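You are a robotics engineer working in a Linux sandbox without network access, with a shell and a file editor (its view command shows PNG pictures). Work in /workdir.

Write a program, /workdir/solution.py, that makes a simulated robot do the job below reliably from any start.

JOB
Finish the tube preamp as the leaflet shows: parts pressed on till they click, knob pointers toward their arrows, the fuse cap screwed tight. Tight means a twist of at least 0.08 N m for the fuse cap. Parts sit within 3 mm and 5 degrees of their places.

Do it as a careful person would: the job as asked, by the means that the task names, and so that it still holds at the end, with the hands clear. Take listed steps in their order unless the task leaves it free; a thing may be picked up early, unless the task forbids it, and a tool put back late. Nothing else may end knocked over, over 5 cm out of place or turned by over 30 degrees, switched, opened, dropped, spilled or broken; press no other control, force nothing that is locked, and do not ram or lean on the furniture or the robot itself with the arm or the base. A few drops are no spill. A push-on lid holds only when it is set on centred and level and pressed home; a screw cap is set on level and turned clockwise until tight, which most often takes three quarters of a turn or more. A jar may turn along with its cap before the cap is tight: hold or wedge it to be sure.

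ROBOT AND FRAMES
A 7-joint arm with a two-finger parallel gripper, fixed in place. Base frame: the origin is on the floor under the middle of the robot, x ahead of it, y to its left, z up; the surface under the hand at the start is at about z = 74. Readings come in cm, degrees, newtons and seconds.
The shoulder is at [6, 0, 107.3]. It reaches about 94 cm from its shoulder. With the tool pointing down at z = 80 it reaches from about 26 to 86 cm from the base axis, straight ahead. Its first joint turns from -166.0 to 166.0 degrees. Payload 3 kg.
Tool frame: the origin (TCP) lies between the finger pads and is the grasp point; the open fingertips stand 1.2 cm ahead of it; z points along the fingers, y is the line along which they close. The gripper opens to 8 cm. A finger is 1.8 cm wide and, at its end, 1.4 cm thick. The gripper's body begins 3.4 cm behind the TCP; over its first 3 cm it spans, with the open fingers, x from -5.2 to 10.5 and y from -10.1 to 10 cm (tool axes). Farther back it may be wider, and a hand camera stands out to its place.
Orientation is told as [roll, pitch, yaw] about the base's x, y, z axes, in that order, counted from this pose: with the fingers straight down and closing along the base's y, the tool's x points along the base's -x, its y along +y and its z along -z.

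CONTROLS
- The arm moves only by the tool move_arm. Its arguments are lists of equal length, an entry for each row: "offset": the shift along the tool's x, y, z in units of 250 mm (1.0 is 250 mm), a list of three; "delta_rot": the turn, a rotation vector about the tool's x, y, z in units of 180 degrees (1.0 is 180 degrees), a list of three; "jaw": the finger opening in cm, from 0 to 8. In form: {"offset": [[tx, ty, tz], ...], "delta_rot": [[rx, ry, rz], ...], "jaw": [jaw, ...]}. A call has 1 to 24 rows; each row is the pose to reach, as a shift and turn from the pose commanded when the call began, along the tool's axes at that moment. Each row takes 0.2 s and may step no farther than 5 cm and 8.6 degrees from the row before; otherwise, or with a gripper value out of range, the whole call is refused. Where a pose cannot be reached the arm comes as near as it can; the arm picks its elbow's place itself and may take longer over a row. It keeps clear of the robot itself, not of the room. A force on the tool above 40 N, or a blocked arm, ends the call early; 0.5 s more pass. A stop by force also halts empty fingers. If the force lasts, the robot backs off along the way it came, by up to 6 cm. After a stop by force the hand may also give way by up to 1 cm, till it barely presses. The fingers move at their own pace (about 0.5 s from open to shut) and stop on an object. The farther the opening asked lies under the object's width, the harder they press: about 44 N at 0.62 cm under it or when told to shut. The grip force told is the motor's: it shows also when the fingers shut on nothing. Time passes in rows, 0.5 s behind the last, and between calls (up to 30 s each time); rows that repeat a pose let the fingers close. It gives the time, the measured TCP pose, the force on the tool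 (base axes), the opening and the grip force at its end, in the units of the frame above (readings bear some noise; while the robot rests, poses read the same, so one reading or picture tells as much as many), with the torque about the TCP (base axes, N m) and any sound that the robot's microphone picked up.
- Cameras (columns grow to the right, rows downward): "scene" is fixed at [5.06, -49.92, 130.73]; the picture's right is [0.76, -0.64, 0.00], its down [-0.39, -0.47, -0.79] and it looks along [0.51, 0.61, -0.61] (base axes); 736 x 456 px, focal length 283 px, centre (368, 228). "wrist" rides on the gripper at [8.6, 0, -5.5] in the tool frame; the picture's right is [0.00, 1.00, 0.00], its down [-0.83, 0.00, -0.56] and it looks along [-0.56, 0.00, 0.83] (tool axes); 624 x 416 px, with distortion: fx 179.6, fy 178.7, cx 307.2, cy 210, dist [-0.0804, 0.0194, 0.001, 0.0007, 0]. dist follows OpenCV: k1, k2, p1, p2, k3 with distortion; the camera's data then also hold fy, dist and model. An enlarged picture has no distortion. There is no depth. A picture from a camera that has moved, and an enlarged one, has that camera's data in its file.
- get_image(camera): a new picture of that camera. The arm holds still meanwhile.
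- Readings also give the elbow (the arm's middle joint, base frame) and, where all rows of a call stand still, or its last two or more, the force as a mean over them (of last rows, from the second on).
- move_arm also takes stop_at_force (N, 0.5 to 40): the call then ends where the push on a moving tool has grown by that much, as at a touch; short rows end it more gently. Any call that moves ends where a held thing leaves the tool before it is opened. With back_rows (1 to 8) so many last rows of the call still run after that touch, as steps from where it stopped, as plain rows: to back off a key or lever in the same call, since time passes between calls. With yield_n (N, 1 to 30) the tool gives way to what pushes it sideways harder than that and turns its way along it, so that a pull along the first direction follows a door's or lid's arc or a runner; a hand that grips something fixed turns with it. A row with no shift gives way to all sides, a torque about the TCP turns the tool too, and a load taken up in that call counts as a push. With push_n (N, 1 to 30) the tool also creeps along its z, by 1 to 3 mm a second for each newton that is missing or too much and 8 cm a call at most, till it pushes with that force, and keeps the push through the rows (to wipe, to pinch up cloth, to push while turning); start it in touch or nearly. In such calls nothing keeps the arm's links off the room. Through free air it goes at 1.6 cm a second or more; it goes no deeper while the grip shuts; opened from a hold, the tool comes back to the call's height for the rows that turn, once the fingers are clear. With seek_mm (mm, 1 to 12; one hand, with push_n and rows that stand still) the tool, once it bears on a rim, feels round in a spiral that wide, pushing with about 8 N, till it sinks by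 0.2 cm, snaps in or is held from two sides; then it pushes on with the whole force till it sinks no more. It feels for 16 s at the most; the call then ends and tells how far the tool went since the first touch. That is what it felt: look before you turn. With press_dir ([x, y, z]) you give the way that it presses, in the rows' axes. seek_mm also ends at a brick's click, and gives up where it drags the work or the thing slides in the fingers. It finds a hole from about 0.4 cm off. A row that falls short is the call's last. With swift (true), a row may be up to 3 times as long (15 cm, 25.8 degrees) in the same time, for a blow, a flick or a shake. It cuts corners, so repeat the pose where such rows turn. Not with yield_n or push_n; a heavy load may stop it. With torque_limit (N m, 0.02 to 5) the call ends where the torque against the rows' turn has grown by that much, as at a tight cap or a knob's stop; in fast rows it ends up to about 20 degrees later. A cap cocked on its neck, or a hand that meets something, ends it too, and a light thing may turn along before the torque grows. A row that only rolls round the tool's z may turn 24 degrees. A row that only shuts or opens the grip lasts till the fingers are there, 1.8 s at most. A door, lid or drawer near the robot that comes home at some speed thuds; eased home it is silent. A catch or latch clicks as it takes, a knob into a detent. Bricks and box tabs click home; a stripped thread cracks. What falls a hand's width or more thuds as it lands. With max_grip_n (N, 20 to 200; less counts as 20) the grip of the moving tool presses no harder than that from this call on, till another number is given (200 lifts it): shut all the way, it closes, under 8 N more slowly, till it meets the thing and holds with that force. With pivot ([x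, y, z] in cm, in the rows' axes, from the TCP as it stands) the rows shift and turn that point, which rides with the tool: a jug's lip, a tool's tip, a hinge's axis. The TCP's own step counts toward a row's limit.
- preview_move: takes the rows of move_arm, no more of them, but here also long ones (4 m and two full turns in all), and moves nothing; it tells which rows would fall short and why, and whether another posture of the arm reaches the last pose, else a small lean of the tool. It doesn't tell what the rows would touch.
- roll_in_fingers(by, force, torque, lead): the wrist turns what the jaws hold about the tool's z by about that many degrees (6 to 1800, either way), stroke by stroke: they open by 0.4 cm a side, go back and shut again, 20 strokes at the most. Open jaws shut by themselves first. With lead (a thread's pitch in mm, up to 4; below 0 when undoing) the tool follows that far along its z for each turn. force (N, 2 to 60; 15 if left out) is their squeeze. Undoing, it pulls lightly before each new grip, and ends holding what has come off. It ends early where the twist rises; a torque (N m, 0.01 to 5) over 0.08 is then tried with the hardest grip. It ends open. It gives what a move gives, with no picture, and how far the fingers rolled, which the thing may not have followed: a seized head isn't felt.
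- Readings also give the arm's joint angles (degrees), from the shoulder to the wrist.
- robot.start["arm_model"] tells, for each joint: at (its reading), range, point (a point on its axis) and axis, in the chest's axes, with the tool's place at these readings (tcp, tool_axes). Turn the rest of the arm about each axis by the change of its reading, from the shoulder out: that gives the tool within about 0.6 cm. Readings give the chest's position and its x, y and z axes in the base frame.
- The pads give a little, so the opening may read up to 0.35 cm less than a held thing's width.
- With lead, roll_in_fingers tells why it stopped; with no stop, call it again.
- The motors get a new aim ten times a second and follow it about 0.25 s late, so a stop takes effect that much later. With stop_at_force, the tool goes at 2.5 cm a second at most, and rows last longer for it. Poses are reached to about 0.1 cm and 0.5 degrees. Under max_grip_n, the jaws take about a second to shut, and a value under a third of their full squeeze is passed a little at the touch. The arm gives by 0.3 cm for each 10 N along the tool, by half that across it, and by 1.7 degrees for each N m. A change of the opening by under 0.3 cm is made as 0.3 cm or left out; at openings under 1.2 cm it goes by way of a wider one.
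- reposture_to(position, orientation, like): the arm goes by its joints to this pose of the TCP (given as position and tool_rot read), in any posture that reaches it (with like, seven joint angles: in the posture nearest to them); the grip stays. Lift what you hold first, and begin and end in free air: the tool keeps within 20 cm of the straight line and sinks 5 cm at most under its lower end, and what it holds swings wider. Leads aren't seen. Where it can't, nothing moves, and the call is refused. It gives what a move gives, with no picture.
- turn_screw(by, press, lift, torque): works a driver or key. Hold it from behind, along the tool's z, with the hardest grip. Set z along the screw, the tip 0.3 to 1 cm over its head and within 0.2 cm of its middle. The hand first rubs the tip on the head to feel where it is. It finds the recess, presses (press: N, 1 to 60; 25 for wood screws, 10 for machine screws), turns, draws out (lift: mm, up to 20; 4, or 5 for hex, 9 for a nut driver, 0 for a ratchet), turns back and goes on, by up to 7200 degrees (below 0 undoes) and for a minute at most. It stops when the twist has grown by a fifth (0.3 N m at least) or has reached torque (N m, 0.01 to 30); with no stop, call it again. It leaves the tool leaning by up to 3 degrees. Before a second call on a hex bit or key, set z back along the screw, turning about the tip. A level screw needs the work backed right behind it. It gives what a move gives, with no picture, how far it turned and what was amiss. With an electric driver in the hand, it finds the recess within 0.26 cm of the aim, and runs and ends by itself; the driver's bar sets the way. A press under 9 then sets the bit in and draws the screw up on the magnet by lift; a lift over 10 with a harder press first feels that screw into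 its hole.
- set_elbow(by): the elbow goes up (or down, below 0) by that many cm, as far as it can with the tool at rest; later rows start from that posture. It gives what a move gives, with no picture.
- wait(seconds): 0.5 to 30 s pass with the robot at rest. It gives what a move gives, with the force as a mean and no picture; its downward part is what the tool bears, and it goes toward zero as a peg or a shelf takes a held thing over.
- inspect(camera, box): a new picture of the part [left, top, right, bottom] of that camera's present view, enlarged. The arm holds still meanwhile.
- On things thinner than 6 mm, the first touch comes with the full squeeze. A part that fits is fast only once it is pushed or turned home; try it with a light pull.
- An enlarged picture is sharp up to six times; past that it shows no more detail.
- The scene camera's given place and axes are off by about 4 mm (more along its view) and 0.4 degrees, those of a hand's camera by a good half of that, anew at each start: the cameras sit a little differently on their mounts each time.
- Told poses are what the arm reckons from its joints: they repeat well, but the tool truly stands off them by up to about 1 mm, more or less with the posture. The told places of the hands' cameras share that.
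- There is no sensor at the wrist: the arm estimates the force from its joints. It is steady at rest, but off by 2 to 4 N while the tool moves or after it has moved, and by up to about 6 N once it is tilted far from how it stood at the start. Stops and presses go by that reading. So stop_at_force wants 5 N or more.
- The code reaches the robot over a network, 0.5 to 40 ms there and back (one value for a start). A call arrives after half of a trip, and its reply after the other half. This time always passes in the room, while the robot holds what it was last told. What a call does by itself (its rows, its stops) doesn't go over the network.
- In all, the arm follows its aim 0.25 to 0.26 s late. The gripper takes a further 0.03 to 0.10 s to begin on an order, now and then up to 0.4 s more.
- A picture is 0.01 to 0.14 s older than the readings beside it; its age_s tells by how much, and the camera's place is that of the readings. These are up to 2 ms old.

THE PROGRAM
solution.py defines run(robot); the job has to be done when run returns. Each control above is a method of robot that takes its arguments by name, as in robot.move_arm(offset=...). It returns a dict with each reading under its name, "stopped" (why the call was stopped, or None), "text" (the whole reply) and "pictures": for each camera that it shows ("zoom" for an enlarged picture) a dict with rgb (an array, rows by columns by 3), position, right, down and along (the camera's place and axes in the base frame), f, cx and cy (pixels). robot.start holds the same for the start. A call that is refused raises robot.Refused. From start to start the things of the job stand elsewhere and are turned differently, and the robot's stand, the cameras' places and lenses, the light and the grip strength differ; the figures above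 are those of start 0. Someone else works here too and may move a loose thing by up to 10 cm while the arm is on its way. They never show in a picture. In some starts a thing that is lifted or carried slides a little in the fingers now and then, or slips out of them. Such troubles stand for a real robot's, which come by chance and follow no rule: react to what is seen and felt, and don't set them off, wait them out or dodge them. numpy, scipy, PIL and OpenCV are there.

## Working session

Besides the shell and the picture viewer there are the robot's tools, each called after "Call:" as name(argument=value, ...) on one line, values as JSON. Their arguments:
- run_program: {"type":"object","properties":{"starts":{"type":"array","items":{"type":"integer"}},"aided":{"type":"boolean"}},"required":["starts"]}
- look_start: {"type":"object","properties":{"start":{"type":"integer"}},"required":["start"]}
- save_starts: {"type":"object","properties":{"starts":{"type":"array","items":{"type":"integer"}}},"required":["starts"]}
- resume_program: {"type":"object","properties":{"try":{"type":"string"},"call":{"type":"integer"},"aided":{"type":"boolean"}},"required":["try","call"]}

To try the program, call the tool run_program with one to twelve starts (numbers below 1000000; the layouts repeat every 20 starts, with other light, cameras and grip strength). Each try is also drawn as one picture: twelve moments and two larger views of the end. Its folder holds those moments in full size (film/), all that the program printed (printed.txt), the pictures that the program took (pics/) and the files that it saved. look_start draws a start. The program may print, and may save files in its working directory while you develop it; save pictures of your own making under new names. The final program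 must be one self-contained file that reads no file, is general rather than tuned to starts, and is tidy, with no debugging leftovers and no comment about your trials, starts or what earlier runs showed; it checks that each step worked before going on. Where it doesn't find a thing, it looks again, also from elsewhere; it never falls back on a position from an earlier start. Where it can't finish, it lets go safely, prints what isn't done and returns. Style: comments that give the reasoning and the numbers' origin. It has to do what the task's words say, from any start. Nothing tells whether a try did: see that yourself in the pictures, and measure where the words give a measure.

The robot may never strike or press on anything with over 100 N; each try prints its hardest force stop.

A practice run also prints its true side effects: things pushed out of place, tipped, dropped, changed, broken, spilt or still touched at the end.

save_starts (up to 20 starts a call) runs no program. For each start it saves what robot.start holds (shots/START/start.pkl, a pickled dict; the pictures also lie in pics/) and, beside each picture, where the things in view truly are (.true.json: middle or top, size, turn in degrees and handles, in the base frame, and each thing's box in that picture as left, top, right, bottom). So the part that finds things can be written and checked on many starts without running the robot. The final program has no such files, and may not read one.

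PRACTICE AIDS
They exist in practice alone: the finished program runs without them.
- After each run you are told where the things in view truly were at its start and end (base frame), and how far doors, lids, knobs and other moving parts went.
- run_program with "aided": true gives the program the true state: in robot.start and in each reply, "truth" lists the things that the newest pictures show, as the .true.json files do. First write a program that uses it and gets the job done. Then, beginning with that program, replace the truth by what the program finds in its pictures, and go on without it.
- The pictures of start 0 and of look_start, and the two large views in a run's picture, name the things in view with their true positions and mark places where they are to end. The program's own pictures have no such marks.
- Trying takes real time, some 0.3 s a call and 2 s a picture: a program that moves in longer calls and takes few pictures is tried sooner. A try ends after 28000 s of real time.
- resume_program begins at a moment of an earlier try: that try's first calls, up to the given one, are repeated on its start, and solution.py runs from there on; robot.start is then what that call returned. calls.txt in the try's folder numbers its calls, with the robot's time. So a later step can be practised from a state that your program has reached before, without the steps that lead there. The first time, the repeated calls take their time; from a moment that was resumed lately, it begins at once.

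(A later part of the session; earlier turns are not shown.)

```bash
cd /workdir; cat src/10_geometry.py src/20_vision.py src/30_shapes.py
```

```text
"""Finishes the tube preamp in the leaflet's order.

The wrist camera finds the chassis, the trays and the parts by fitting their outlines to its
pictures. A planner picks grips that clear everything found. Parts that lie on their side are
first stood up on the mat; each is then taken from above, measured in the fingers, set into
its socket and pressed till it clicks.

Lengths are in cm, angles in degrees, forces in N. A pose is a 4 x 4 matrix.
"""
from dataclasses import dataclass

import cv2
import numpy as np
from scipy.spatial.transform import Rotation

# ---------------------------------------------------------------------------------------------
# Geometry
# ---------------------------------------------------------------------------------------------

X, Y, Z = np.eye(3)
DOWN = np.diag([-1.0, 1.0, -1.0])  # the tool's axes at roll = pitch = yaw = 0


def length(v):
    return np.linalg.norm(v, axis=-1)


def unit(v):
    return v / np.maximum(length(v), 1e-9)[..., None]


def wrap(angle):
    return (angle + 180) % 360 - 180


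def spin(axis, angle):
    """Rotation matrices about an axis, for one angle or an array of them."""
    vectors = np.asarray(angle, float)[..., None] * axis
    matrices = Rotation.from_rotvec(vectors.reshape(-1, 3), degrees=True).as_matrix()
    return matrices.reshape(vectors.shape + (3,))


def pose(rotation=np.eye(3), place=(0, 0, 0)):
    """Poses from rotations and places, which are broadcast against each other."""
    shape = np.broadcast_shapes(np.shape(rotation)[:-2], np.shape(place)[:-1])
    out = np.tile(np.eye(4), shape + (1, 1))
    out[..., :3, :3], out[..., :3, 3] = rotation, place
    return out


def shifted(poses, by):
    return pose(poses[..., :3, :3], poses[..., :3, 3] + by)


def carry(poses, points):
    """Points (n x 3) given in the poses' frames, in the frame that the poses are given in."""
    return points @ np.swapaxes(poses[..., :3, :3], -1, -2) + poses[..., None, :3, 3]


def point_of(poses, point):
    return poses[..., :3, :3] @ np.asarray(point, float) + poses[..., :3, 3]


def turn_between(start, end):
    """The rotation vectors, in the start's axes, that lead from one pose to others."""
    change = np.swapaxes(start[..., :3, :3], -1, -2) @ end[..., :3, :3]
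    return Rotation.from_matrix(change).as_rotvec(degrees=True)


def yaw_of(frame):
    return np.degrees(np.arctan2(frame[1, 0], frame[0, 0]))


def swing(start, end):
    """The shortest rotation that takes one unit vector to another."""
    axis = np.cross(start, end)
    if length(axis) < 1e-6:
        axis = np.cross(start, X if abs(start[0]) < 0.9 else Y)
    return spin(unit(axis), np.degrees(np.arccos(np.clip(start @ end, -1, 1))))


def grid(*axes):
    """Every combination of the given values, one to a row."""
    return np.stack(np.meshgrid(*axes, indexing="ij"), -1).reshape(-1, len(axes)).astype(float)


@dataclass
class Solid:
    """A box, or the cylinder along z that fits into it, about the origin of its frame."""
    frame: np.ndarray
    half: np.ndarray
    is_round: bool = False

    def at(self, frame):
        return Solid(frame @ self.frame, self.half, self.is_round)

    def distance(self, points):
        """The signed distance of points from the surface."""
        local = np.abs((points - self.frame[:3, 3]) @ self.frame[:3, :3])
        x, y, z = np.moveaxis(local, -1, 0)
        if self.is_round:
            over = [np.hypot(x, y) - self.half[0], z - self.half[2]]
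        else:
            over = [x - self.half[0], y - self.half[1], z - self.half[2]]
        outside = np.sqrt(sum(np.maximum(d, 0) ** 2 for d in over))
        return outside + np.minimum(np.maximum.reduce(over), 0)

    def skin(self, spacing):
        """Points on the surface, about `spacing` apart."""
        counts = 2 * np.ceil(self.half / spacing).astype(int) + 1
        cube = grid(*[np.linspace(-1, 1, n) for n in counts])
        cube = cube[np.abs(cube).max(1) == 1]
        if self.is_round:
            cube[:, :2] = unit(cube[:, :2]) * np.abs(cube[:, :2]).max(1, keepdims=True)
        return carry(self.frame, cube * self.half)

    def hides(self, points, eye):
        """Whether the lines of sight from the points to the eye pass through this solid.

        The first 0.1 of each line is left out, so that an edge is not hidden by its own body.
        """
        start = (points - self.frame[:3, 3]) @ self.frame[:3, :3]
        way = (eye - points) @ self.frame[:3, :3] + 1e-9
        cuts = np.array([-self.half - start, self.half - start]) / way
        enter = np.maximum(cuts.min(0).max(1), 0.1 / length(way))
        leave = np.minimum(cuts.max(0).min(1), 1)
        if not self.is_round:
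            return enter < leave
        nearest = -(start[:, :2] * way[:, :2]).sum(1) / (way[:, :2] ** 2).sum(1)
        nearest = start + np.clip(nearest, enter, leave)[:, None] * way
        return (enter < leave) & (length(nearest[:, :2]) < self.half[0])


def box(x, y, z):
    """The box between the given bounds."""
    low, high = np.array([x, y, z], float).T
    return Solid(pose(place=(low + high) / 2), (high - low) / 2)


def post(x, y, radius, z):
    """An upright cylinder between the bounds z."""
    half = np.array([radius, radius, (z[1] - z[0]) / 2])
    return Solid(pose(place=(x, y, (z[0] + z[1]) / 2)), half, True)


def clearance(solids, points, enough):
    """The least distance from the solids of each group of points (the last axis but one).

    Distances are followed only up to `enough`, so that groups can be skipped by their bounds.
    """
    groups = points.reshape((-1,) + points.shape[-2:])
    columns = np.ascontiguousarray(groups.transpose(2, 0, 1))
    low, high = columns.min(2).T, columns.max(2).T
    middles = np.reshape([solid.frame[:3, 3] for solid in solids], (-1, 1, 3))
    extents = np.reshape([np.abs(solid.frame[:3, :3]) @ solid.half for solid in solids], (-1, 1, 3))
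    gaps = (np.maximum(low - middles, middles - high) - extents).max(2)
    least = np.full(len(groups), float(enough))
    for index in np.flatnonzero((gaps < enough).any(1)):
        near = gaps[index] < np.maximum(least, 0)
        if near.any():
            least[near] = np.minimum(least[near], solids[index].distance(groups[near]).min(1))
    return least.reshape(points.shape[:-2])
# ---------------------------------------------------------------------------------------------
# Fitting outlines to pictures
# ---------------------------------------------------------------------------------------------

# An outline is an array with a row for each point: place (3), tangent (3), style, weight.
# The style says what a picture shows there: any step in colour, a step that is lighter on the
# left or on the right of the tangent, or a thin light line.
STEP, LIGHT_LEFT, LIGHT_RIGHT, STROKE = 0, 1, -1, 2

FAINT = 0.025  # a step in tone that counts half: about three times the cameras' grain

# How far the wrist camera may sit off its told place (cm) and axes (degrees), by the manual.
MOUNT_SPREAD = np.array([0.12, 0.12, 0.3, 0.15, 0.15, 0.15])


def ring(x, y, z, radius, style=STEP, count=24):
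    out = spin(Z, np.arange(count) * 360 / count)[:, :, 0]
    return np.c_[[x, y, z] + radius * out, np.cross(Z, out), np.full(count, style), np.ones(count)]


def line(start, end, style=STEP, count=12):
    way = np.subtract(end, start, dtype=float)
    points = start + (np.arange(count)[:, None] + 0.5) / count * way
    return np.c_[points, np.tile(unit(way), (count, 1)), np.full(count, style), np.ones(count)]


def rectangle(x, y, z, style=STEP, inset=0.0):
    """A level rectangle, run anticlockwise, without the `inset` next to each corner."""
    corners = np.array([[x[0], y[0], z], [x[1], y[0], z], [x[1], y[1], z], [x[0], y[1], z]])
    return np.vstack([line(a + inset * unit(b - a), b - inset * unit(b - a), style, 16)
                      for a, b in zip(corners, np.roll(corners, -1, 0))])


def shade_and_hues(tone):
    red, green, blue = np.moveaxis(np.asarray(tone, np.float32), -1, 0)
    lightness = (red + green + blue) / 3 + 1e-3
    return np.stack([np.log(lightness + 0.05), (red - blue) / lightness,
                     (green - (red + blue) / 2) / lightness], -1)


class View:
    """A picture without distortion, and where it was taken from.

    `mount` corrects the camera's told place and axes; all wrist views share one such array.
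    `hand` holds the solids of the robot's own hand, which hide what lies behind them.
    `light` is the factor by which the light and the camera tint each channel's tone.
    """

    def __init__(self, picture, mount, hand=(), light=1.0):
        # The square root evens out the grain between dark and light places.
        tone = np.sqrt(picture["rgb"].astype(np.float32) / 255)
        self.tone = cv2.GaussianBlur(tone, (0, 0), 0.9)
        self.told_eye = np.array(picture["position"], float)
        self.told_axes = Rotation.from_matrix(
            [picture["right"], picture["down"], picture["along"]]).as_matrix()
        self.focal = picture["f"]
        self.centre = np.array([picture["cx"], picture["cy"]]) - 0.5  # told from pixel corners
        self.mount, self.hand, self.light = mount, list(hand), light
        self.tints = {}

    @property
    def eye(self):
        return self.told_eye + self.mount[:3] @ self.told_axes

    @property
    def axes(self):
        return Rotation.from_rotvec(self.mount[3:], degrees=True).as_matrix() @ self.told_axes

    def project(self, points):
        seen = (points - self.eye) @ self.axes.T
        return self.centre + self.focal * seen[..., :2] / np.maximum(seen[..., 2:], 0.1)

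    def contains(self, pixels):
        height, width = self.tone.shape[:2]
        return ((pixels > 2) & (pixels < (width - 3, height - 3))).all(-1)

    def shows(self, points, solids=()):
        """Whether the points are in the picture, and hidden neither by solids nor the hand."""
        shown, eye = self.contains(self.project(points)), self.eye
        for solid in [*solids, *self.hand]:
            shown &= ~solid.hides(points, eye)
        return shown

    def sample(self, pixels, image=None):
        """The tone, or another image of the same size, at any array of pixel places."""
        image = self.tone if image is None else image
        count = pixels.size // 2
        rows = np.zeros((count // 1024 + 1, 1024, 2), np.float32)  # remap wants a modest 2-D map
        rows.reshape(-1, 2)[:count] = pixels.reshape(-1, 2)
        values = cv2.remap(image, rows, None, cv2.INTER_LINEAR, borderMode=cv2.BORDER_REPLICATE)
        return values.reshape(-1, image.shape[2])[:count].reshape(*pixels.shape[:-1], image.shape[2])

    def tint(self, tone):
        """An image of how nearly (0 to 1) each pixel has a tone.

        Shade changes the lightness by a fifth or so, and the hues for each unit of it hardly at
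        all: by what the grain leaves, and by a part of their own strength.
        """
        if tone not in self.tints:
            known = shade_and_hues(tone)
            strength = max(length(known[1:]) - 0.1, 0)
            leeway = np.array([0.2, 0.05, 0.014]) + strength * np.array([0.25, 0.35, 0.15])
            seen = shade_and_hues(cv2.GaussianBlur(self.tone, (0, 0), 1.3) / self.light)
            miss = (((seen - known) / leeway) ** 2).sum(-1, keepdims=True)
            self.tints[tone] = np.float32(np.exp(-miss))
        return self.tints[tone]

    def edges_near(self, outline, reach):
        """Looks across the outline for the nearest clear edge, within about `reach` cm.

        Returns the normals in the picture, how far along them the edges lie, how well each
        counts (0 to 1), and the reach in pixels.
        """
        points, style = outline[:, :3], outline[:, 6:7]
        pixels = self.project(points)
        tangent = unit(self.project(points + 0.01 * outline[:, 3:6]) - pixels)
        normal = tangent[:, ::-1] * (1, -1)
        width = max(reach * self.focal / np.median(length(points - self.eye)), 0.9)
        steps = np.arange(-int(2.5 * width) - 3, int(2.5 * width) + 4.0)
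        across = pixels[:, None] + steps[:, None] * normal[:, None]
        strip = sum(self.sample(across + k * tangent[:, None]) for k in (-1.5, 0, 1.5)) / 3
        rise = strip[:, 3:-1] - strip[:, 1:-3]
        ridge = (2 * strip[:, 2:-2] - strip[:, 4:] - strip[:, :-4]).mean(2)
        signed = np.maximum(np.where(style == STROKE, ridge, style * rise.mean(2)), 0)
        strength = np.where(style == STEP, np.sqrt((rise ** 2).mean(2)), signed)
        before, here, after = strength[:, :-2], strength[:, 1:-1], strength[:, 2:]
        bend = np.minimum(before - 2 * here + after, -1e-9)
        offset = steps[3:-3] + np.clip((before - after) / (2 * bend), -0.5, 0.5)
        worth = ((here >= before) & (here > after)) * here ** 2 / (here ** 2 + FAINT ** 2)
        worth = worth * np.exp(-(offset / width) ** 2 / 2)
        best = np.arange(len(worth)), worth.argmax(1)
        return normal, offset[best], worth[best], width


def visible_outline(shape, frame, view, solids):
    """The outline of a shape at a pose, as far as the view can show it."""
    rows = shape.outline(point_of(np.linalg.inv(frame), view.eye))
    rows = np.c_[carry(frame, rows[:, :3]), rows[:, 3:6] @ frame[:3, :3].T, rows[:, 6:]]
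    return rows[view.shows(rows[:, :3], solids)]


def fit(shape, frame, views, spread, reaches, solids=(), about=None, calibrate=False):
    """Moves a shape till its outline lies on the views' edges (Gauss-Newton with a prior).

    `spread` is how far it may be off in shift and turn, along and about the axes of the pose
    `about` (the base's axes at the shape's middle, if left out). There is a round for each of
    the shrinking `reaches`. With `calibrate`, the camera's mount is corrected as well.
    Returns the pose, and the share of the outline that met an edge in the last round.
    """
    about = pose(place=point_of(frame, shape.middle)) if about is None else about
    pivot, axes = about[:3, 3], about[:3, :3]
    stiffness = np.r_[spread, MOUNT_SPREAD * calibrate + 1e-6] ** -2.0
    moved, first_mount = np.zeros(6), views[0].mount.copy()
    for reach in reaches:
        matrix = np.diag(stiffness)
        pull = -stiffness * np.r_[moved, views[0].mount - first_mount]
        met = total = 0.0
        for view in views:
            rows = visible_outline(shape, frame, view, solids)
            if len(rows) == 0:
                continue
            normal, offset, worth, width = view.edges_near(rows, reach)
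            seen = (rows[:, :3] - view.eye) @ view.axes.T
            # The pixels that each point moves along its normal for a cm, in the camera's axes.
            slope = np.c_[normal, -(normal * seen[:, :2]).sum(1) / seen[:, 2]]
            slope *= view.focal / seen[:, 2:]
            shift = slope @ view.axes
            turn = np.radians(np.cross(rows[:, :3] - pivot, shift))
            jacobian = np.c_[shift @ axes, turn @ axes, -slope, np.radians(np.cross(seen, slope))]
            weighted = jacobian.T * worth * rows[:, 7] / width ** 2
            matrix += weighted @ jacobian
            pull += weighted @ offset
            met, total = met + worth @ rows[:, 7], total + rows[:, 7].sum()
        step = np.linalg.solve(matrix, pull)
        moved += step[:6]
        rotation = Rotation.from_rotvec(axes @ step[3:6], degrees=True).as_matrix()
        frame = pose(rotation, pivot + axes @ step[:3] - rotation @ pivot) @ frame
        pivot = pivot + axes @ step[:3]
        if calibrate:
            views[0].mount += step[6:]
    # A shape of which next to nothing shows has not been found.
    return frame, met / max(total, 25)


def plan_view(views, points):
    """The mean tone that the views show at points, and whether any of them shows each."""
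    total, count = 0.0, 0.0
    for view in views:
        shown = view.shows(points)[:, None]
        total, count = total + shown * view.sample(view.project(points)), count + shown
    return total / np.maximum(count, 1), count[:, 0] > 0
# ---------------------------------------------------------------------------------------------
# What the things look like. Sizes and tones were measured in the cameras' pictures, and the
# heights of the flat tops by touch.
# ---------------------------------------------------------------------------------------------

TABLE = 74.0  # the height of the bench top; the fixtures' frames lie in it
DECK = 4.8  # the top of the chassis
TRAY_FLOOR, TRAY_RIM, RACK = 0.5, 1.1, 1.9

WOOD, BEECH, TEAL = (0.72, 0.65, 0.54), (0.69, 0.58, 0.47), (0.43, 0.53, 0.51)
BLACK, DARK, GREY = (0.27, 0.27, 0.27), (0.36, 0.36, 0.36), (0.55, 0.55, 0.55)
PALE, WHITE = (0.67, 0.67, 0.68), (0.79, 0.76, 0.72)
ORANGE, RED, BLUE = (0.74, 0.51, 0.32), (0.74, 0.42, 0.38), (0.45, 0.54, 0.68)
GLASS, BROWN, CHARCOAL = (0.546, 0.528, 0.488), (0.35, 0.31, 0.29), (0.42, 0.41, 0.39)


@dataclass(eq=False)
class Fixture:
    """A thing that stands flat on the bench, or the bench itself.

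    `patches` (x bounds, y bounds, tone) paint it as seen from above, at the height `level`.
    """
    name: str
    level: float
    patches: list
    edges: list
    solids: list
    middle = np.zeros(3)

    def outline(self, eye):
        return np.vstack(self.edges)


def square(x, y, half, tone):
    return (x - half, x + half), (y - half, y + half), tone


def tray(name, tone, racks, stains=()):
    """A tray of 25 x 15 with a rim 0.6 thick, and wooden racks in it."""
    rims = [box((-12.5, 12.5), y, (0, TRAY_RIM)) for y in ((-7.5, -6.9), (6.9, 7.5))]
    rims += [box(x, (-7.5, 7.5), (0, TRAY_RIM)) for x in ((-12.5, -11.9), (11.9, 12.5))]
    return Fixture(
        name, RACK - 0.4,
        [((-12.5, 12.5), (-7.5, 7.5), tone), *[(x, y, BEECH) for x, y in racks], *stains],
        [rectangle((-12.5, 12.5), (-7.5, 7.5), TRAY_RIM - 0.2, inset=1),
         *[rectangle(x, y, RACK, inset=0.2) for x, y in racks]],
        [box((-12.5, 12.5), (-7.5, 7.5), (0, TRAY_FLOOR)), *rims,
         *[box(x, y, (0, RACK)) for x, y in racks]])


TUBE_TRAY = tray("tube tray", DARK, [((-10.2, 9.2), (1.3, 5.7))])
FITTINGS_TRAY = tray("fittings tray", PALE, [((5.1, 9.9), (-6, 5.9)), ((-10, -7), (-4.9, -1.9))],
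                     [square(-7, 3.2, 1.2, BLUE), square(0, 3.2, 1.2, RED),
                      square(7.5, 3.2, 1.5, ORANGE), square(-1, -3.4, 1.1, DARK),
                      square(7.5, -3.4, 1.4, DARK)])

# The bench's x runs toward the wall. The mat is a mere print; the bin, the two trays of patch
# leads and the cloth belong to the bench's furniture and are only kept clear of.
MAT = (-36, 2), (-15, 31)
BIN = (-9.7, 20.7), (44.3, 67.7)
LEAD_TRAYS = [((15.5, 38.5), (24.5, 41.5)), ((15.5, 38.5), (-48.5, -23.5))]
BENCH = Fixture(
    "bench", 0.0,
    [((-40, 40), (-68, 68), WOOD), (*MAT, DARK), (*BIN, TEAL), ((19, 40), (-21, 21), WHITE),
     *[(x, y, GREY) for x, y in LEAD_TRAYS], ((-12, 12), (18, 32), DARK),
     ((-12, 12), (-32, -18), PALE), ((-13, 7), (-10, 10), TEAL), ((-5, 12), (-65, -50), ORANGE)],
    [rectangle(*MAT, 0, LIGHT_RIGHT), line((-40.5, -68, 0), (-40.5, 68, 0), count=24),
     *[rectangle(x, y, 0.5, inset=1) for x, y in LEAD_TRAYS]],
    [box((-40.5, 40.5), (-68, 68), (-4, 0)), box((40.5, 50), (-150, 150), (-4, 150)),
     box(*BIN, (0, 9.5)), box((-8, 15), (-68, -47), (0, 7)),
     *[box(x, y, (0, 0.9)) for x, y in LEAD_TRAYS],
     *[box((17, 38), (y[0] + 1.8, y[1] - 1.8), (0, 1.6)) for _, y in LEAD_TRAYS]])

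# The leaflet is 42 wide and leans back by 27 degrees from its foot, which is its frame's y axis.
LEAFLET = Fixture(
    "leaflet", 0.2,
    [((-2.5, 1.5), (-23, 23), WOOD), ((0, 1.5), (-21, 21), WHITE)],
    [line((0, -21, 0.2), (0, 21, 0.2), count=30)],
    [box((-0.1, 12), (-21.2, 21.2), (-6, 30)).at(pose(spin(Y, 27)))])

# Sockets in the chassis frame, whose y runs toward the back, where the dials' arrows are.
V1, V2, V3, V4, INPUT = (-10, 0), (-4, 0), (2, 0), (0, 5.3), (-7, 5.3)
HOLDER, GAIN, LEVEL = (9.5, -4), (-8.5, -5), (-0.5, -5)


def dial(x, y):
    """The 13 ticks that are printed round a knob's shaft."""
    middle = np.array([x, y, DECK])
    return [line(middle + 1.68 * out, middle + 1.88 * out, STROKE, 2)
            for out in spin(Z, np.linspace(-135, 135, 13)) @ Y]


CHASSIS = Fixture(
    "chassis", DECK,
    [((-15.5, 15.5), (-10.3, 10.3), GREY), ((-13.4, 13.4), (-8.2, 8.2), TEAL),
     square(9.5, 4.3, 2.9, BLACK), square(*HOLDER, 0.9, BLACK),
     *[square(*at, 1.5, BROWN) for at in (INPUT, V4)],
     *[square(*at, 1.3, WHITE) for at in (V1, V2, V3)]],
    [rectangle((-13.36, 13.36), (-8.17, 8.17), DECK, inset=0.5) * ([1] * 7 + [0.3]),
     *[ring(*at, DECK + 1.06, radius, style) for at in (V1, V2, V3)
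       for radius, style in ((1.14, LIGHT_LEFT), (0.64, LIGHT_RIGHT))],
     *[ring(*at, DECK + 1.35, radius, style) for at in (INPUT, V4)
       for radius, style in ((1.565, STEP), (0.99, LIGHT_RIGHT))],
     ring(*HOLDER, DECK + 1.8, 0.67, LIGHT_LEFT), ring(*HOLDER, DECK + 1.8, 0.32, LIGHT_RIGHT, 16),
     *dial(*GAIN), *dial(*LEVEL)],
    [box((-13.5, 13.5), (-8.25, 8.25), (0, DECK)), box((6.2, 13), (1, 7.6), (0, DECK + 5)),
     *[post(*at, 1.2, (0, DECK + 1.06)) for at in (V1, V2, V3)],
     *[post(*at, 1.6, (0, DECK + 1.35)) for at in (INPUT, V4)],
     post(*HOLDER, 0.7, (0, DECK + 1.8)), *[post(*at, 0.5, (0, DECK + 1.4)) for at in (GAIN, LEVEL)]])


@dataclass(eq=False)
class Kind:
    """A kind of part: a body of revolution about its z axis, with its foot at the origin."""
    name: str
    profile: list  # (height, radius) from the foot to the top, without the pins
    rings: list  # (height, radius, style) of the circles that show on its surface
    paint: tuple  # its own tone and the heights between which it has it; None for a shiny part
    holds: tuple  # the heights at which the fingers may take it, the best first
    rim: float  # the height of its foot over the deck where it meets its socket
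    home: float  # the same, once it is home
    pins: tuple = (0, 0)  # their length and the radius of their circle
    taper: float = 0.0  # the angle by which its top dips when it lies on its side
    pointer: bool = False  # whether a white stripe runs along +y on its top

    def __post_init__(self):
        self.heights, self.radii = np.array(self.profile, float).T
        self.height, self.radius = self.heights[-1], self.radii.max()
        self.middle = Z * self.height / 2
        self.solids = [post(0, 0, max(r0, r1), (h0, h1))
                       for (h0, r0), (h1, r1) in zip(self.profile, self.profile[1:]) if h1 > h0]
        if self.pins[0]:
            self.solids.append(post(0, 0, self.pins[1], (0, self.pins[0])))
        self.skin = np.vstack([solid.skin(1.2) for solid in self.solids])
        self.width = 2 * float(self.radius_at(min(self.holds) - 0.2))
        # The fingertips stand 1.2 ahead of the grasp point, and have to pass a lying part's axis
        # by a little: this is how far the grasp point may stay short of it.
        self.short = max(0.9, 1.3 - self.radius)

    def radius_at(self, height):
        rising = self.heights + 1e-4 * np.arange(len(self.heights))
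        return np.interp(height, rising, self.radii, 0, 0)

    def outline(self, eye):
        """The silhouette and the rings that an eye sees; both are in the part's frame."""
        corners = np.c_[self.heights, self.radii]
        runs = np.diff(corners, axis=0)
        normals = unit(np.c_[-runs[:, 1], runs[:, 0]])  # along the axis, and outward
        bearing, away = np.degrees(np.arctan2(eye[1], eye[0])), max(length(eye[:2]), 1e-6)
        rows = [ring(0, 0, *mark) for mark in self.rings]
        # A corner of the profile is on the silhouette where just one of its faces shows.
        for (height, radius), faces in zip(corners[1:-1], zip(normals, normals[1:])):
            circle = ring(0, 0, height, radius)
            sight = eye - circle[:, :3]
            outward = (sight[:, :2] * circle[:, :2]).sum(1) / radius
            below, above = (n[0] * sight[:, 2] + n[1] * outward > 0 for n in faces)
            rows.append(circle[below != above] * ([1] * 7 + [min(radius, 1)]))
        # A face is on it along the two lines where the sight grazes it.
        for corner, run, normal in zip(corners, runs, normals):
            count = int(run[0] / 0.22)
            if count == 0:
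                continue
            height, radius = (corner + run * (np.arange(count)[:, None] + 0.5) / count).T
            cosine = (radius + normal[0] * (height - eye[2]) / normal[1]) / away
            for side in (1, -1):
                out = spin(Z, bearing + side * np.degrees(np.arccos(np.clip(cosine, -1, 1)))) @ X
                rows.append(np.c_[radius[:, None] * out + height[:, None] * Z,
                                  unit(run[1] * out + run[0] * Z), np.full(count, STEP),
                                  np.ones(count)][np.abs(cosine) < 0.95])
        if self.pointer:
            rows += [line((x, 0.25, self.height), (x, 0.95, self.height), style, 8)
                     for x, style in ((0.09, LIGHT_LEFT), (-0.09, LIGHT_RIGHT))]
        rows = np.vstack(rows)
        # Points are dropped where their line of sight runs through the body.
        steps = np.array([0.15, 0.3, 0.6, 1, 1.5, 2.2, 3, 4, 5.5])[:, None]
        sight = rows[:, None, :3] + steps * unit(eye - rows[:, :3])[:, None]
        return rows[(length(sight[..., :2]) > self.radius_at(sight[..., 2]) - 0.04).all(1)]


def dome(height, radius, top):
    angles = np.radians([0, 25, 50, 75, 90])
    return list(zip(height + (top - height) * np.sin(angles), radius * np.cos(angles)))


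def knob(name, tone):
    return Kind(name, [(0, 0), (0, 1.45), (0.3, 1.45), (0.3, 1.1), (2, 1.03), (2, 0)],
                [(0.3, 1.45, STEP), (2, 1.03, STEP)], (tone, 0.6, 1.8),
                holds=(1.9, 1.4), rim=1.4, home=0.2, taper=14, pointer=True)


TRANSFORMER = Kind(
    "transformer",
    [(1.1, 0), (1.1, 1.6), (1.9, 1.6), (1.9, 1.71), (6, 1.71), (6.25, 1.58), (6.4, 1.25), (6.4, 0)],
    [(1.9, 1.71, STEP)], (ORANGE, 2.6, 5.8),
    holds=(5.3, 4.2), rim=1.35, home=0.26, pins=(1.1, 0.9))
LARGE_TUBE = Kind(
    "large tube", [(1.1, 0), (1.1, 1.59), (3.05, 1.59), (3.05, 1.49), *dome(7.05, 1.49, 8.45)],
    [(3.05, 1.5, STEP), (7.05, 1.49, STEP)], (GLASS, 3.8, 6.4),
    holds=(6.3, 5), rim=1.35, home=0.26, pins=(1.1, 0.9))
SMALL_TUBE = Kind(
    "small tube", [(0.7, 0), (0.7, 1.05), *dome(4.35, 1.05, 5.3)],
    [(4.35, 1.05, STEP), (1.52, 1.02, STROKE), (4, 1.02, STROKE)], (GLASS, 1.2, 4),
    holds=(3.7, 4.1, 3.1, 2.4), rim=1.06, home=0.36, pins=(0.7, 0.57))
SHIELD = Kind(
    "shield", [(0, 0), (0, 1.32), (5.55, 1.32), (5.8, 0.915), (5.8, 0)],
    [(5.55, 1.32, LIGHT_LEFT), (5.8, 0.915, LIGHT_RIGHT), (1.4, 1.34, STROKE), (4.7, 1.34, STROKE)],
    None, holds=(4.7, 3.8, 2.8), rim=1.06, home=0.13)
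FUSE = Kind(
    "fuse", [(0, 0), (0, 0.3), (3.2, 0.3), (3.2, 0)],
    [(3.2, 0.3, STEP), (2.58, 0.3, STEP), (0.62, 0.3, STEP)], None,
    holds=(3.3, 2.6), rim=1.8, home=0.0)
FUSE_CAP = Kind(
    "fuse cap", [(0, 0), (0, 1.11), (3.15, 1.11), (3.15, 0)], [], (CHARCOAL, 0.5, 2.8),
    holds=(2.6, 1.9), rim=1.8, home=0.9)
GAIN_KNOB, LEVEL_KNOB = knob("gain knob", RED), knob("level knob", BLUE)
```

```bash
cd /workdir; cat src/40_finding.py src/50_arm.py
```

```text
# ---------------------------------------------------------------------------------------------
# Finding things of which the place is not known yet
# ---------------------------------------------------------------------------------------------

def features(tone):
    """Lightness and two hues. The hues count threefold: the light changes them least."""
    red, green, blue = np.moveaxis(np.asarray(tone, np.float32), -1, 0)
    return np.stack([(red + green + blue) / 3, 3 * (red - green), 3 * (green - blue)], -1)


def match_fixture(fixture, views, centre, span, step, yaws):
    """Correlates a fixture's painting with a plan view, within `span` of the centre pose.

    Returns the best pose and its normalised correlation; what no view shows adds nothing to it.
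    """
    extent = np.hypot(*np.abs([patch[:2] for patch in fixture.patches]).max((0, 2)))
    inner, border = int(span / step), int(extent / step) + 1
    ticks = step * np.arange(-inner - border, inner + border + 1)
    tone, shown = plan_view(views, carry(centre, grid(ticks, ticks, [fixture.level])))
    shown = shown.reshape(len(ticks), len(ticks), 1).astype(np.float32)
    plan = features(tone).reshape(len(ticks), len(ticks), 3) * shown
    cells = grid(ticks[inner:-inner], ticks[inner:-inner], [0]).reshape(2 * border + 1, -1, 3)

    def total(image, kernel):
        return cv2.matchTemplate(np.float32(image), np.float32(kernel), cv2.TM_CCORR)

    best = centre, -1.0
    for yaw in yaws:
        x, y, _ = np.moveaxis(cells @ spin(Z, yaw), -1, 0)
        painting = np.zeros(cells.shape)
        for (x0, x1), (y0, y1), colour in fixture.patches:
            painting[(x0 < x) & (x < x1) & (y0 < y) & (y < y1)] = colour
        mask = painting[..., :1] > 0
        painting = features(painting)
        painting = (painting - painting[mask[..., 0]].mean(0)) * mask
        count = np.maximum(total(shown, mask), 1)
        product, scatter = total(plan, painting), total((plan ** 2).sum(2), mask)
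        for channel in range(3):
            level = total(plan[..., channel], mask)
            product -= level * total(shown, painting[..., channel]) / count
            scatter -= level ** 2 / count
        energy = (painting ** 2).sum()
        # The floor under the scatter keeps a blank place from matching by its grain.
        score = product / np.sqrt(energy * np.maximum(scatter, 0.2 * energy))
        cell = np.unravel_index(score.argmax(), score.shape)
        if score[cell] > best[1]:
            place = step * (np.array([*cell, inner]) - inner)
            best = centre @ pose(spin(Z, yaw), place), float(score[cell])
    return best


class Spotter:
    """Scores many guesses of a part's place and axis at once, against several views."""

    def __init__(self, kind, views, solids, blur):
        self.kind, self.views, self.solids = kind, views, solids
        tone, low, high = kind.paint or (None, 0, kind.height)
        body = grid([0], 0.55 * kind.radius_at(high) * np.arange(-1, 2), np.linspace(low, high, 4))
        # For every 10 degrees between the axis and the line of sight: 32 points of the outline
        # and 12 of the body, flattened to complex numbers (along the axis as it appears, across).
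        places, tangents = [], []
        for turn in spin(Y, np.arange(0.01, 181, 10)):
            rows = kind.outline(kind.middle + 30 * turn @ Z)
            share = np.cumsum(rows[:, 7])
            rows = rows[np.searchsorted(share, (np.arange(32) + 0.5) / 32 * share[-1])]
            flat = -turn @ X + 1j * Y
            places.append((np.vstack([rows[:, :3], body]) - kind.middle) @ flat)
            tangents.append(rows[:, 3:6] @ flat)
        self.places, self.tangents = np.complex64(places), np.complex64(tangents)
        self.edges, self.tints = [], []
        for view in views:
            pixels = max(blur * view.focal * abs(view.axes[2, 2] / (view.eye[2] - TABLE)), 0.7)
            # An edge is told by its doubled angle, so that its two senses count alike.
            dx, dy = (cv2.Sobel(view.tone, cv2.CV_32F, *way) / 4 for way in ((1, 0), (0, 1)))
            doubled = -((dx + 1j * dy) ** 2).mean(2)
            doubled *= 1.5 * pixels / (np.abs(doubled) + FAINT ** 2)
            edges = cv2.GaussianBlur(np.float32(np.dstack([doubled.real, doubled.imag])), (0, 0), pixels)
            # Many edges close together count no more than a single clear one.
            self.edges.append(edges / np.maximum(length(edges), 1)[..., None])
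            tint = view.tint(tone) if tone else np.ones_like(view.tone[..., :1])
            self.tints.append(cv2.GaussianBlur(tint, (0, 0), pixels)[..., None])

    def shown(self, view, middles):
        shown = view.contains(view.project(middles))
        fronts = middles[shown] + self.kind.radius * unit(view.eye - middles[shown])
        shown[shown] = view.shows(fronts, self.solids)
        return shown

    def tinted(self, middles):
        """How much of the part's tone the views show at these points."""
        shown = [self.shown(view, middles) for view in self.views]
        tints = [view.sample(view.project(middles), tint)[:, 0]
                 for view, tint in zip(self.views, self.tints)]
        return np.multiply(shown, tints).sum(0) / (np.sum(shown, 0) + 0.5)

    def score(self, middles, axes):
        total, count = np.zeros(len(middles)), np.zeros(len(middles))
        for view, edges, tint in zip(self.views, self.edges, self.tints):
            shown = self.shown(view, middles)
            middle, axis, sight = middles[shown], axes[shown], unit(view.eye - middles[shown])
            across = unit(np.cross(axis, sight))
            centre, along, side = (np.complex64(view.project(middle + way) @ (1, 1j))[:, None]
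                                   for way in (0, np.cross(sight, across), across))
            along, side = along - centre, side - centre
            entry = np.rint(np.degrees(np.arccos(np.clip((axis * sight).sum(1), -1, 1))) / 10)
            place, tangent = self.places[entry.astype(int)], self.tangents[entry.astype(int)]
            pixels = centre + place.real * along + place.imag * side
            pixels = np.stack([pixels.real, pixels.imag], -1)
            doubled = (tangent.real * along + tangent.imag * side) ** 2
            found = view.sample(pixels[:, :32], edges)
            agreement = found[..., 0] * doubled.real + found[..., 1] * doubled.imag
            agreement = (agreement / (np.abs(doubled) + 1e-6)).mean(1)
            tinted = view.sample(pixels[:, 32:], tint).mean((1, 2))
            total[shown] += np.sqrt(np.maximum(agreement, 0) * (0.1 + tinted))
            count[shown] += 1
        return (total / (count + 0.2)) ** 2  # by the roots, so that the views have to agree


def resting_poses(kind, places, solids):
    """Middles and axes of a part that stands, lies or leans at each of the places (x, y)."""
    def rise(tilt):
        return ((kind.middle - kind.skin) @ spin(Y, tilt)[2]).max()

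    rests = [(Z, rise(0)), (Z, rise(0) - kind.pins[0]), (-Z, rise(180))]  # the second: in a rack
    for yaw in range(0, 360, 20):
        rests += [(spin(Z, yaw) @ spin(Y, tilt) @ Z, rise(tilt)) for tilt in (68, 90, 112)]
        rests.append((spin(Z, yaw) @ X, rise(90) + 0.6))  # across a rim
    floor = floor_under(places, solids)
    middles = np.vstack([np.c_[places, floor + height] for _, height in rests])
    return middles, np.repeat([axis for axis, _ in rests], len(places), 0)


def floor_under(places, solids):
    """The height of the highest wide, level top at each place (x, y)."""
    floor = np.full(len(places), TABLE)
    for solid in solids:
        top = solid.frame[2, 3] + solid.half[2]
        if solid.frame[2, 2] > 0.999 and solid.half[:2].min() > 1.4 and not solid.is_round:
            under = solid.distance(np.c_[places, np.full(len(places), top)]) < 0.01
            floor[under] = np.maximum(floor[under], top)
    return floor


LOOSE = np.array([0.5, 0.5, 0.5, 10, 10, 10])  # the spread of a part that has been spotted
WIDE_REACHES, FINE_REACHES = (0.5, 0.35, 0.25, 0.15, 0.1, 0.07), (0.2, 0.12, 0.08, 0.05, 0.04)


def tint_of(kind, frame, views, solids):
    """How well (0 to 1) the views show a part's own tone on it; a middling value if it has none."""
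    if kind.paint is None:
        return 0.7
    tone, low, high = kind.paint
    body = carry(frame, np.vstack([ring(0, 0, height, 0.5 * kind.radius_at(high), count=6)[:, :3]
                                   for height in np.linspace(low, high, 5)]))
    tints = [view.sample(view.project(body), view.tint(tone))
             [view.shows(body + kind.radius * unit(view.eye - body), solids)] for view in views]
    return float(np.vstack(tints).sum() / max(sum(map(len, tints)), 1))


def fit_part(kind, frame, views, solids, reaches=FINE_REACHES, spread=LOOSE):
    """Fits a part's outline; returns its pose and how sure (0 to 1) it is to be that part."""
    middle = point_of(frame, kind.middle)
    views = [view for view in views if view.contains(view.project(middle))]
    solids = [solid for solid in solids if solid.distance(middle) < 10]  # the views are steep
    if not views:
        return frame, 0.0
    frame, share = fit(kind, frame, views, spread, reaches, solids)
    return frame, share * min(0.5 + tint_of(kind, frame, views, solids), 1)


def fit_standing(kind, frame, views, solids):
    """Fits a part that stands at a known height. A knob is first turned to where its top is lightest."""
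    spread = np.array([0.4, 0.4, 0.01, 0.01, 0.01, 0.01])
    frame, sure = fit_part(kind, frame, views, solids, (0.3, *FINE_REACHES), spread)
    if kind.pointer:
        turned = frame @ pose(spin(Z, np.arange(0, 360, 4)))
        stripes = carry(turned, grid([0], (0.5, 0.65, 0.8), [kind.height]))
        lightness = plan_view(views, stripes.reshape(-1, 3))[0].min(1).reshape(-1, 3).sum(1)
        frame, sure = fit_part(kind, turned[lightness.argmax()], views, solids, FINE_REACHES[1:],
                               spread + 10 * np.eye(6)[5])
    return frame, sure


def fits_in(kind, frame, solids):
    """Whether a part could be at a pose: its axis may not run into any solid. The lowest 1.5 of
    an upright one don't count, since it may stand in a hole."""
    heights = np.linspace(1.5 if frame[2, 2] > 0.98 else 0.8, kind.height - 0.5, 8)
    return clearance(solids, carry(frame, heights[:, None] * Z), 1) > 0.2 * kind.radius


def spot_parts(kind, views, centre, span, solids, count, apart):
    """Poses of parts of a kind within `span` of a point, and how sure each is; the best first.

    Resting poses on a grid are scored against blurred edges, and `count` of the best, at least
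    `apart` from each other or turned differently, are then fitted.
    """
    step = min(0.5, kind.radius, span / 7)
    places = grid(*[np.arange(at - span, at + span, step) for at in centre[:2]])
    places = places[length(places - centre[:2]) < span]
    spotter = Spotter(kind, views, solids, 0.4 * step)
    floor = floor_under(places, solids)
    lying, standing = (np.c_[places, floor + up] for up in (kind.radius + 0.3, kind.height / 2))
    free = clearance(solids, lying[:, None], 1) > 0.3 * kind.radius
    places = places[free & (np.maximum(spotter.tinted(lying), spotter.tinted(standing)) > 0.1)]
    if len(places) == 0:
        return []
    middles, axes = resting_poses(kind, places, solids)
    chunks = np.array_split(np.arange(len(middles)), len(middles) // 20000 + 1)
    scores = np.concatenate([spotter.score(middles[chunk], axes[chunk]) for chunk in chunks])
    found, rest = [], np.argsort(-scores)
    while len(rest) and len(found) < count:
        middle, axis = middles[rest[0]], axes[rest[0]]
        frame = pose(swing(Z, axis), middle - axis * kind.height / 2)
        found.append(fit_part(kind, frame, views, solids, (0.25, 0.15, 0.1, 0.07)))
        rest = rest[(length(middles[rest] - middle) > apart) | (length(axes[rest] - axis) > apart / 2)]
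    return sorted(found, key=lambda spotted: -spotted[1])


def pin_down(kind, views, centre, span, solids):
    """The pose of a part near a point in close views, and how sure it is.

    A spotted pose may be end for end, or shifted along the axis from one ring to the next,
    so those are tried too.
    """
    fits = []
    for frame, _ in spot_parts(kind, views, centre, span, solids, 30, 0.6)[:3]:
        for flip, shift in grid((0, 180), (-0.5, 0, 0.5)):
            change = pose(spin(X, flip), kind.middle + shift * Z) @ pose(place=-kind.middle)
            fits.append(fit_part(kind, frame @ change, views, solids))
    return max([found for found in fits if fits_in(kind, found[0], solids)],
               key=lambda found: found[1], default=(None, 0.0))


def at_rest(kind, frame, solids):
    """A fitted pose, tidied by what is known of a part that rests on something.

    One that is nearly upright is upright. One that lies gets a level y axis, so that grips
    counted from it close level. None is sunk into the floor, which is where fits err most.
    """
    middle, axis = point_of(frame, kind.middle), frame[:3, 2]
    if axis[2] > 0.99:
        rotation = swing(axis, Z) @ frame[:3, :3]
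    else:
        level = unit(np.cross(Z + 1e-6 * X, axis))
        rotation = np.c_[np.cross(level, axis), level, axis]
    frame = pose(rotation, middle - rotation @ kind.middle)
    skin = carry(frame, kind.skin)
    sunk = (floor_under(skin[:, :2], solids) - skin[:, 2]).max()
    return shifted(frame, Z * sunk) if 0 < sunk < 0.3 else frame
# ---------------------------------------------------------------------------------------------
# The robot
# ---------------------------------------------------------------------------------------------

class Trouble(Exception):
    """A step went wrong in a way that another attempt may mend."""


OPEN = 8.0
FORCE_STEP = 10  # a touch; the force reading wanders by up to 4 N either way while moving

# The hand in the tool frame: its body, a box on one side, the camera and its bracket on the
# other, then the wrist with its handle.
HAND = [box((-2.3, 2.3), (-10.2, 10.2), (-6, -3.4)), box((-3.2, 3.2), (-10.2, 10.2), (-11, -6)),
        box((-5.2, -2.3), (-1.7, 1.7), (-8.2, -4.3)), box((7.3, 10.7), (-1.6, 1.6), (-8.3, -5)),
        box((2.5, 8), (-1.6, 1.6), (-9.6, -7.2)),
        post(0, 0, 5, (-30, -11)), box((-3, 3), (-9, 0), (-16, -11))]
HAND_SKIN = [solid.skin(spacing) for solid, spacing in zip(HAND, (1, 1.6, 1, 1, 1.6, 2.5, 2))]
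FOREARM_RADIUS = 8


# One finger, from its pad outward; it thickens toward the hand.
FINGER = [box((-0.9, 0.9), (0, thick), z)
          for thick, z in ((1.45, (-0.6, 1.2)), (2.05, (-1.5, -0.6)), (2.6, (-3.4, -1.5)))]
FINGER_SKIN = [solid.skin(spacing) for solid, spacing in zip(FINGER, (0.45, 0.7, 0.9))]


def fingers(opening):
    return [solid.at(pose(spin(Z, side)) @ pose(place=Y * opening / 2))
            for solid in FINGER for side in (0, 180)]


def room_for(skins, tools, solids, enough):
    """The clearance of point clouds that ride on the tool, at each of its poses."""
    return np.min([clearance(solids, carry(tools, skin), enough) for skin in skins], 0)


class Kinematics:
    """The arm's model, to tell ahead which poses it reaches and by which way."""

    def __init__(self, start):
        model = start["arm_model"]
        chest = pose(np.transpose(start["chest axes"]), start["chest position"])
        self.zero = np.array(model["at"], float)
        self.low, self.high = np.array(model["range"], float).T + [[4], [-4]]
        self.low[3] = 36  # straighter than this, the elbow no longer adds to the reach
        self.points = carry(chest, np.array(model["point"]))
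        self.axes = unit(np.array(model["axis"]) @ chest[:3, :3].T)
        tool_axes = Rotation.from_matrix(np.transpose(model["tool_axes"])).as_matrix()
        self.tool = chest @ pose(tool_axes, model["tcp"])
        self.shoulder = self.points[0]

    def forward(self, joints):
        """For rows of joint angles: the tool's poses, and each joint's place and axis."""
        chain, points, axes = pose(), [], []
        for point, axis, angle in zip(self.points, self.axes, (joints - self.zero).T):
            rotation = spin(axis, angle)
            chain = chain @ pose(rotation, point - rotation @ point)
            points.append(point_of(chain, point))
            axes.append(chain[:, :3, :3] @ axis)
        return chain @ self.tool, np.stack(points, 1), np.stack(axes, 1)

    def bearing(self, places):
        return np.degrees(np.arctan2(*(places - self.shoulder).T[1::-1]))

    def solve(self, tools, joints=None):
        """Joint angles for tool poses, by damped least squares; and which are reached."""
        if joints is None:  # the elbow up, the arm toward the goal, the hand turned to suit
            joints = np.tile([0.0, 20, 0, 110, 0, 50, 0], (len(tools), 1))
            yaw = np.degrees(np.arctan2(-tools[:, 1, 0] - tools[:, 0, 1],
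                                        tools[:, 1, 1] - tools[:, 0, 0]))
            middle = (self.low[6] + self.high[6]) / 2
            joints[:, 0] = self.bearing(tools[:, :3, 3])
            joints[:, 6] = middle + wrap(joints[:, 0] - yaw - middle)
        joints = np.clip(np.broadcast_to(joints, (len(tools), 7)), self.low, self.high)
        lever = 20  # cm of shift that count as much as a radian
        for _ in range(40):
            now, points, axes = self.forward(joints)
            turn = Rotation.from_matrix(tools[:, :3, :3] @ now[:, :3, :3].transpose(0, 2, 1))
            error = np.c_[tools[:, :3, 3] - now[:, :3, 3], lever * turn.as_rotvec()]
            if length(error).max() < 0.01:
                break
            effect = np.dstack([np.cross(axes, now[:, None, :3, 3] - points), lever * axes])
            for _ in range(2):  # the second time without the joints that ran into a limit
                damped = effect.transpose(0, 2, 1) @ effect + np.eye(6)
                step = np.degrees(effect @ np.linalg.solve(damped, error[..., None]))[..., 0]
                effect[np.where(step < 0, joints <= self.low, joints >= self.high)] = 0
            step /= np.maximum(1, np.abs(step).max(1, keepdims=True) / 15)
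            joints = np.clip(joints + step, self.low, self.high)
        return joints, length(error) < 0.05

    def ease(self, joints):
        """How far the joint nearest to a limit is from it."""
        return np.minimum(joints - self.low, self.high - joints).min(-1)

    def forearm_room(self, joints, solids):
        points = self.forward(joints)[1]
        bones = points[:, 4:5] + np.linspace(0, 1, 5)[:, None] * (points[:, 3:4] - points[:, 4:5])
        return clearance(solids, bones, 2 * FOREARM_RADIUS) - FOREARM_RADIUS


def straight_line(start, end, step, turn_step=6):
    """Poses from one pose (left out) to another, no farther apart than the steps."""
    way, turn = end[:3, 3] - start[:3, 3], turn_between(start, end)
    count = int(max(length(way) / step, length(turn) / turn_step)) + 1
    share = np.arange(1, count + 1) / count
    return pose(start[:3, :3] @ spin(turn, share), start[:3, 3] + share[:, None] * way)


class Arm:
    """The robot's controls in terms of poses, and its latest readings."""

    def __init__(self, robot):
        self.robot = robot
        self.model = Kinematics(robot.start)
        self.sounds = []
        self.note(robot.start)
        self.jaw = OPEN
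        self.mount, self.light = np.zeros(6), np.ones(3)
        self.optics = robot.start["pictures"]["wrist"]
        axes = np.transpose([self.optics[name] for name in ("right", "down", "along")])
        self.lens = np.linalg.inv(self.tool) @ pose(axes, self.optics["position"])

    def note(self, reply):
        rotation = Rotation.from_euler("xyz", reply["tool_rot"], degrees=True).as_matrix()
        self.tool = pose(rotation @ DOWN, reply["position"])
        self.joints = np.array(reply["joint angles"], float)
        self.width, self.stopped = reply["gripper_width"], reply["stopped"]
        self.force = np.array(reply.get("mean force", reply["force"]))
        self.sounds.append(str(reply.get("heard", "")))

    def heard(self, sound, since):
        return any(sound in sounds for sounds in self.sounds[since:])

    def rows(self, tools):
        """Tool poses as the rows of a call.

        They are told from the measured pose, while the arm counts them from the commanded one,
        so each call also takes out the error that the one before has left.
        """
        offsets = (tools[:, :3, 3] - self.tool[:3, 3]) @ self.tool[:3, :3]
        return dict(offset=(offsets / 25).tolist(), jaw=[float(self.jaw)] * len(tools),
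                    delta_rot=(turn_between(self.tool, tools) / 180).tolist())

    def follow(self, tools, **options):
        """Runs through tool poses; returns False where a call was stopped or fell short."""
        # 20 rows of 7 degrees stay under the half turn that a rotation vector can tell.
        for rows in np.array_split(tools, -(-len(tools) // 20)):
            lead_in = straight_line(self.tool, rows[0], 4.5, 8)
            if len(lead_in) > 3:
                return False
            self.note(self.robot.move_arm(**self.rows(np.vstack([lead_in, rows[1:]])), **options))
            if self.stopped:
                return False
        return True

    def move(self, goal, step=1.5, **options):
        return self.follow(straight_line(self.tool, goal, step), **options)

    def stay(self, rows, **options):
        self.follow(np.tile(self.tool, (rows, 1, 1)), **options)

    def set_jaw(self, opening, **options):
        self.jaw = opening
        self.stay(3, **options)

    def misses(self, goal, distance, angle):
        return (length(goal[:3, 3] - self.tool[:3, 3]) > distance
                or length(turn_between(self.tool, goal)) > angle)

    def settle(self, goal):
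        """Moves to a pose and trims away what the joints' friction leaves, about 0.1 cm."""
        for _ in range(4):
            if not self.move(goal) or not self.misses(goal, 0.06, 0.4):
                return

    def feel_to(self, goal):
        """Moves slowly, ready to stop at a touch; returns whether it got there."""
        for _ in range(2):  # a stop that the noise has caused does not come twice in a row
            if self.move(goal, 0.5, stop_at_force=FORCE_STEP):
                break
        return not self.misses(goal, 0.3, 2)

    def reposture(self, goal, joints):
        angles = Rotation.from_matrix(goal[:3, :3] @ DOWN).as_euler("xyz", degrees=True)
        self.note(self.robot.reposture_to(position=goal[:3, 3].tolist(),
                                          orientation=angles.tolist(), like=joints.tolist()))

    def look(self, point, radius):
        """An enlarged wrist picture of what lies within `radius` of a point."""
        optics = self.optics
        height, width = optics["rgb"].shape[:2]
        seen = point_of(np.linalg.inv(self.tool @ self.lens), point)
        depth = max(seen[2], 1)
        spread = (seen[:2] ** 2).sum() / depth ** 2
        bent = seen[:2] / depth * (1 + optics["dist"][0] * spread + optics["dist"][1] * spread ** 2)
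        # Enlarging more than six times shows no more.
        half = np.clip(optics["f"] * radius / depth, height / 12, height / 2)
        half = half * np.array([width / height, 1])
        middle = np.clip(optics["f"] * bent + (optics["cx"], optics["cy"]),
                         half, (width, height) - half)
        corners = np.rint(np.r_[middle - half, middle + half]).astype(int)
        reply = self.robot.inspect(camera="wrist", box=corners.tolist())
        hand = [solid.at(self.tool) for solid in fingers(self.width) + HAND[:1]]
        return View(reply["pictures"]["zoom"], self.mount, hand, self.light)
```

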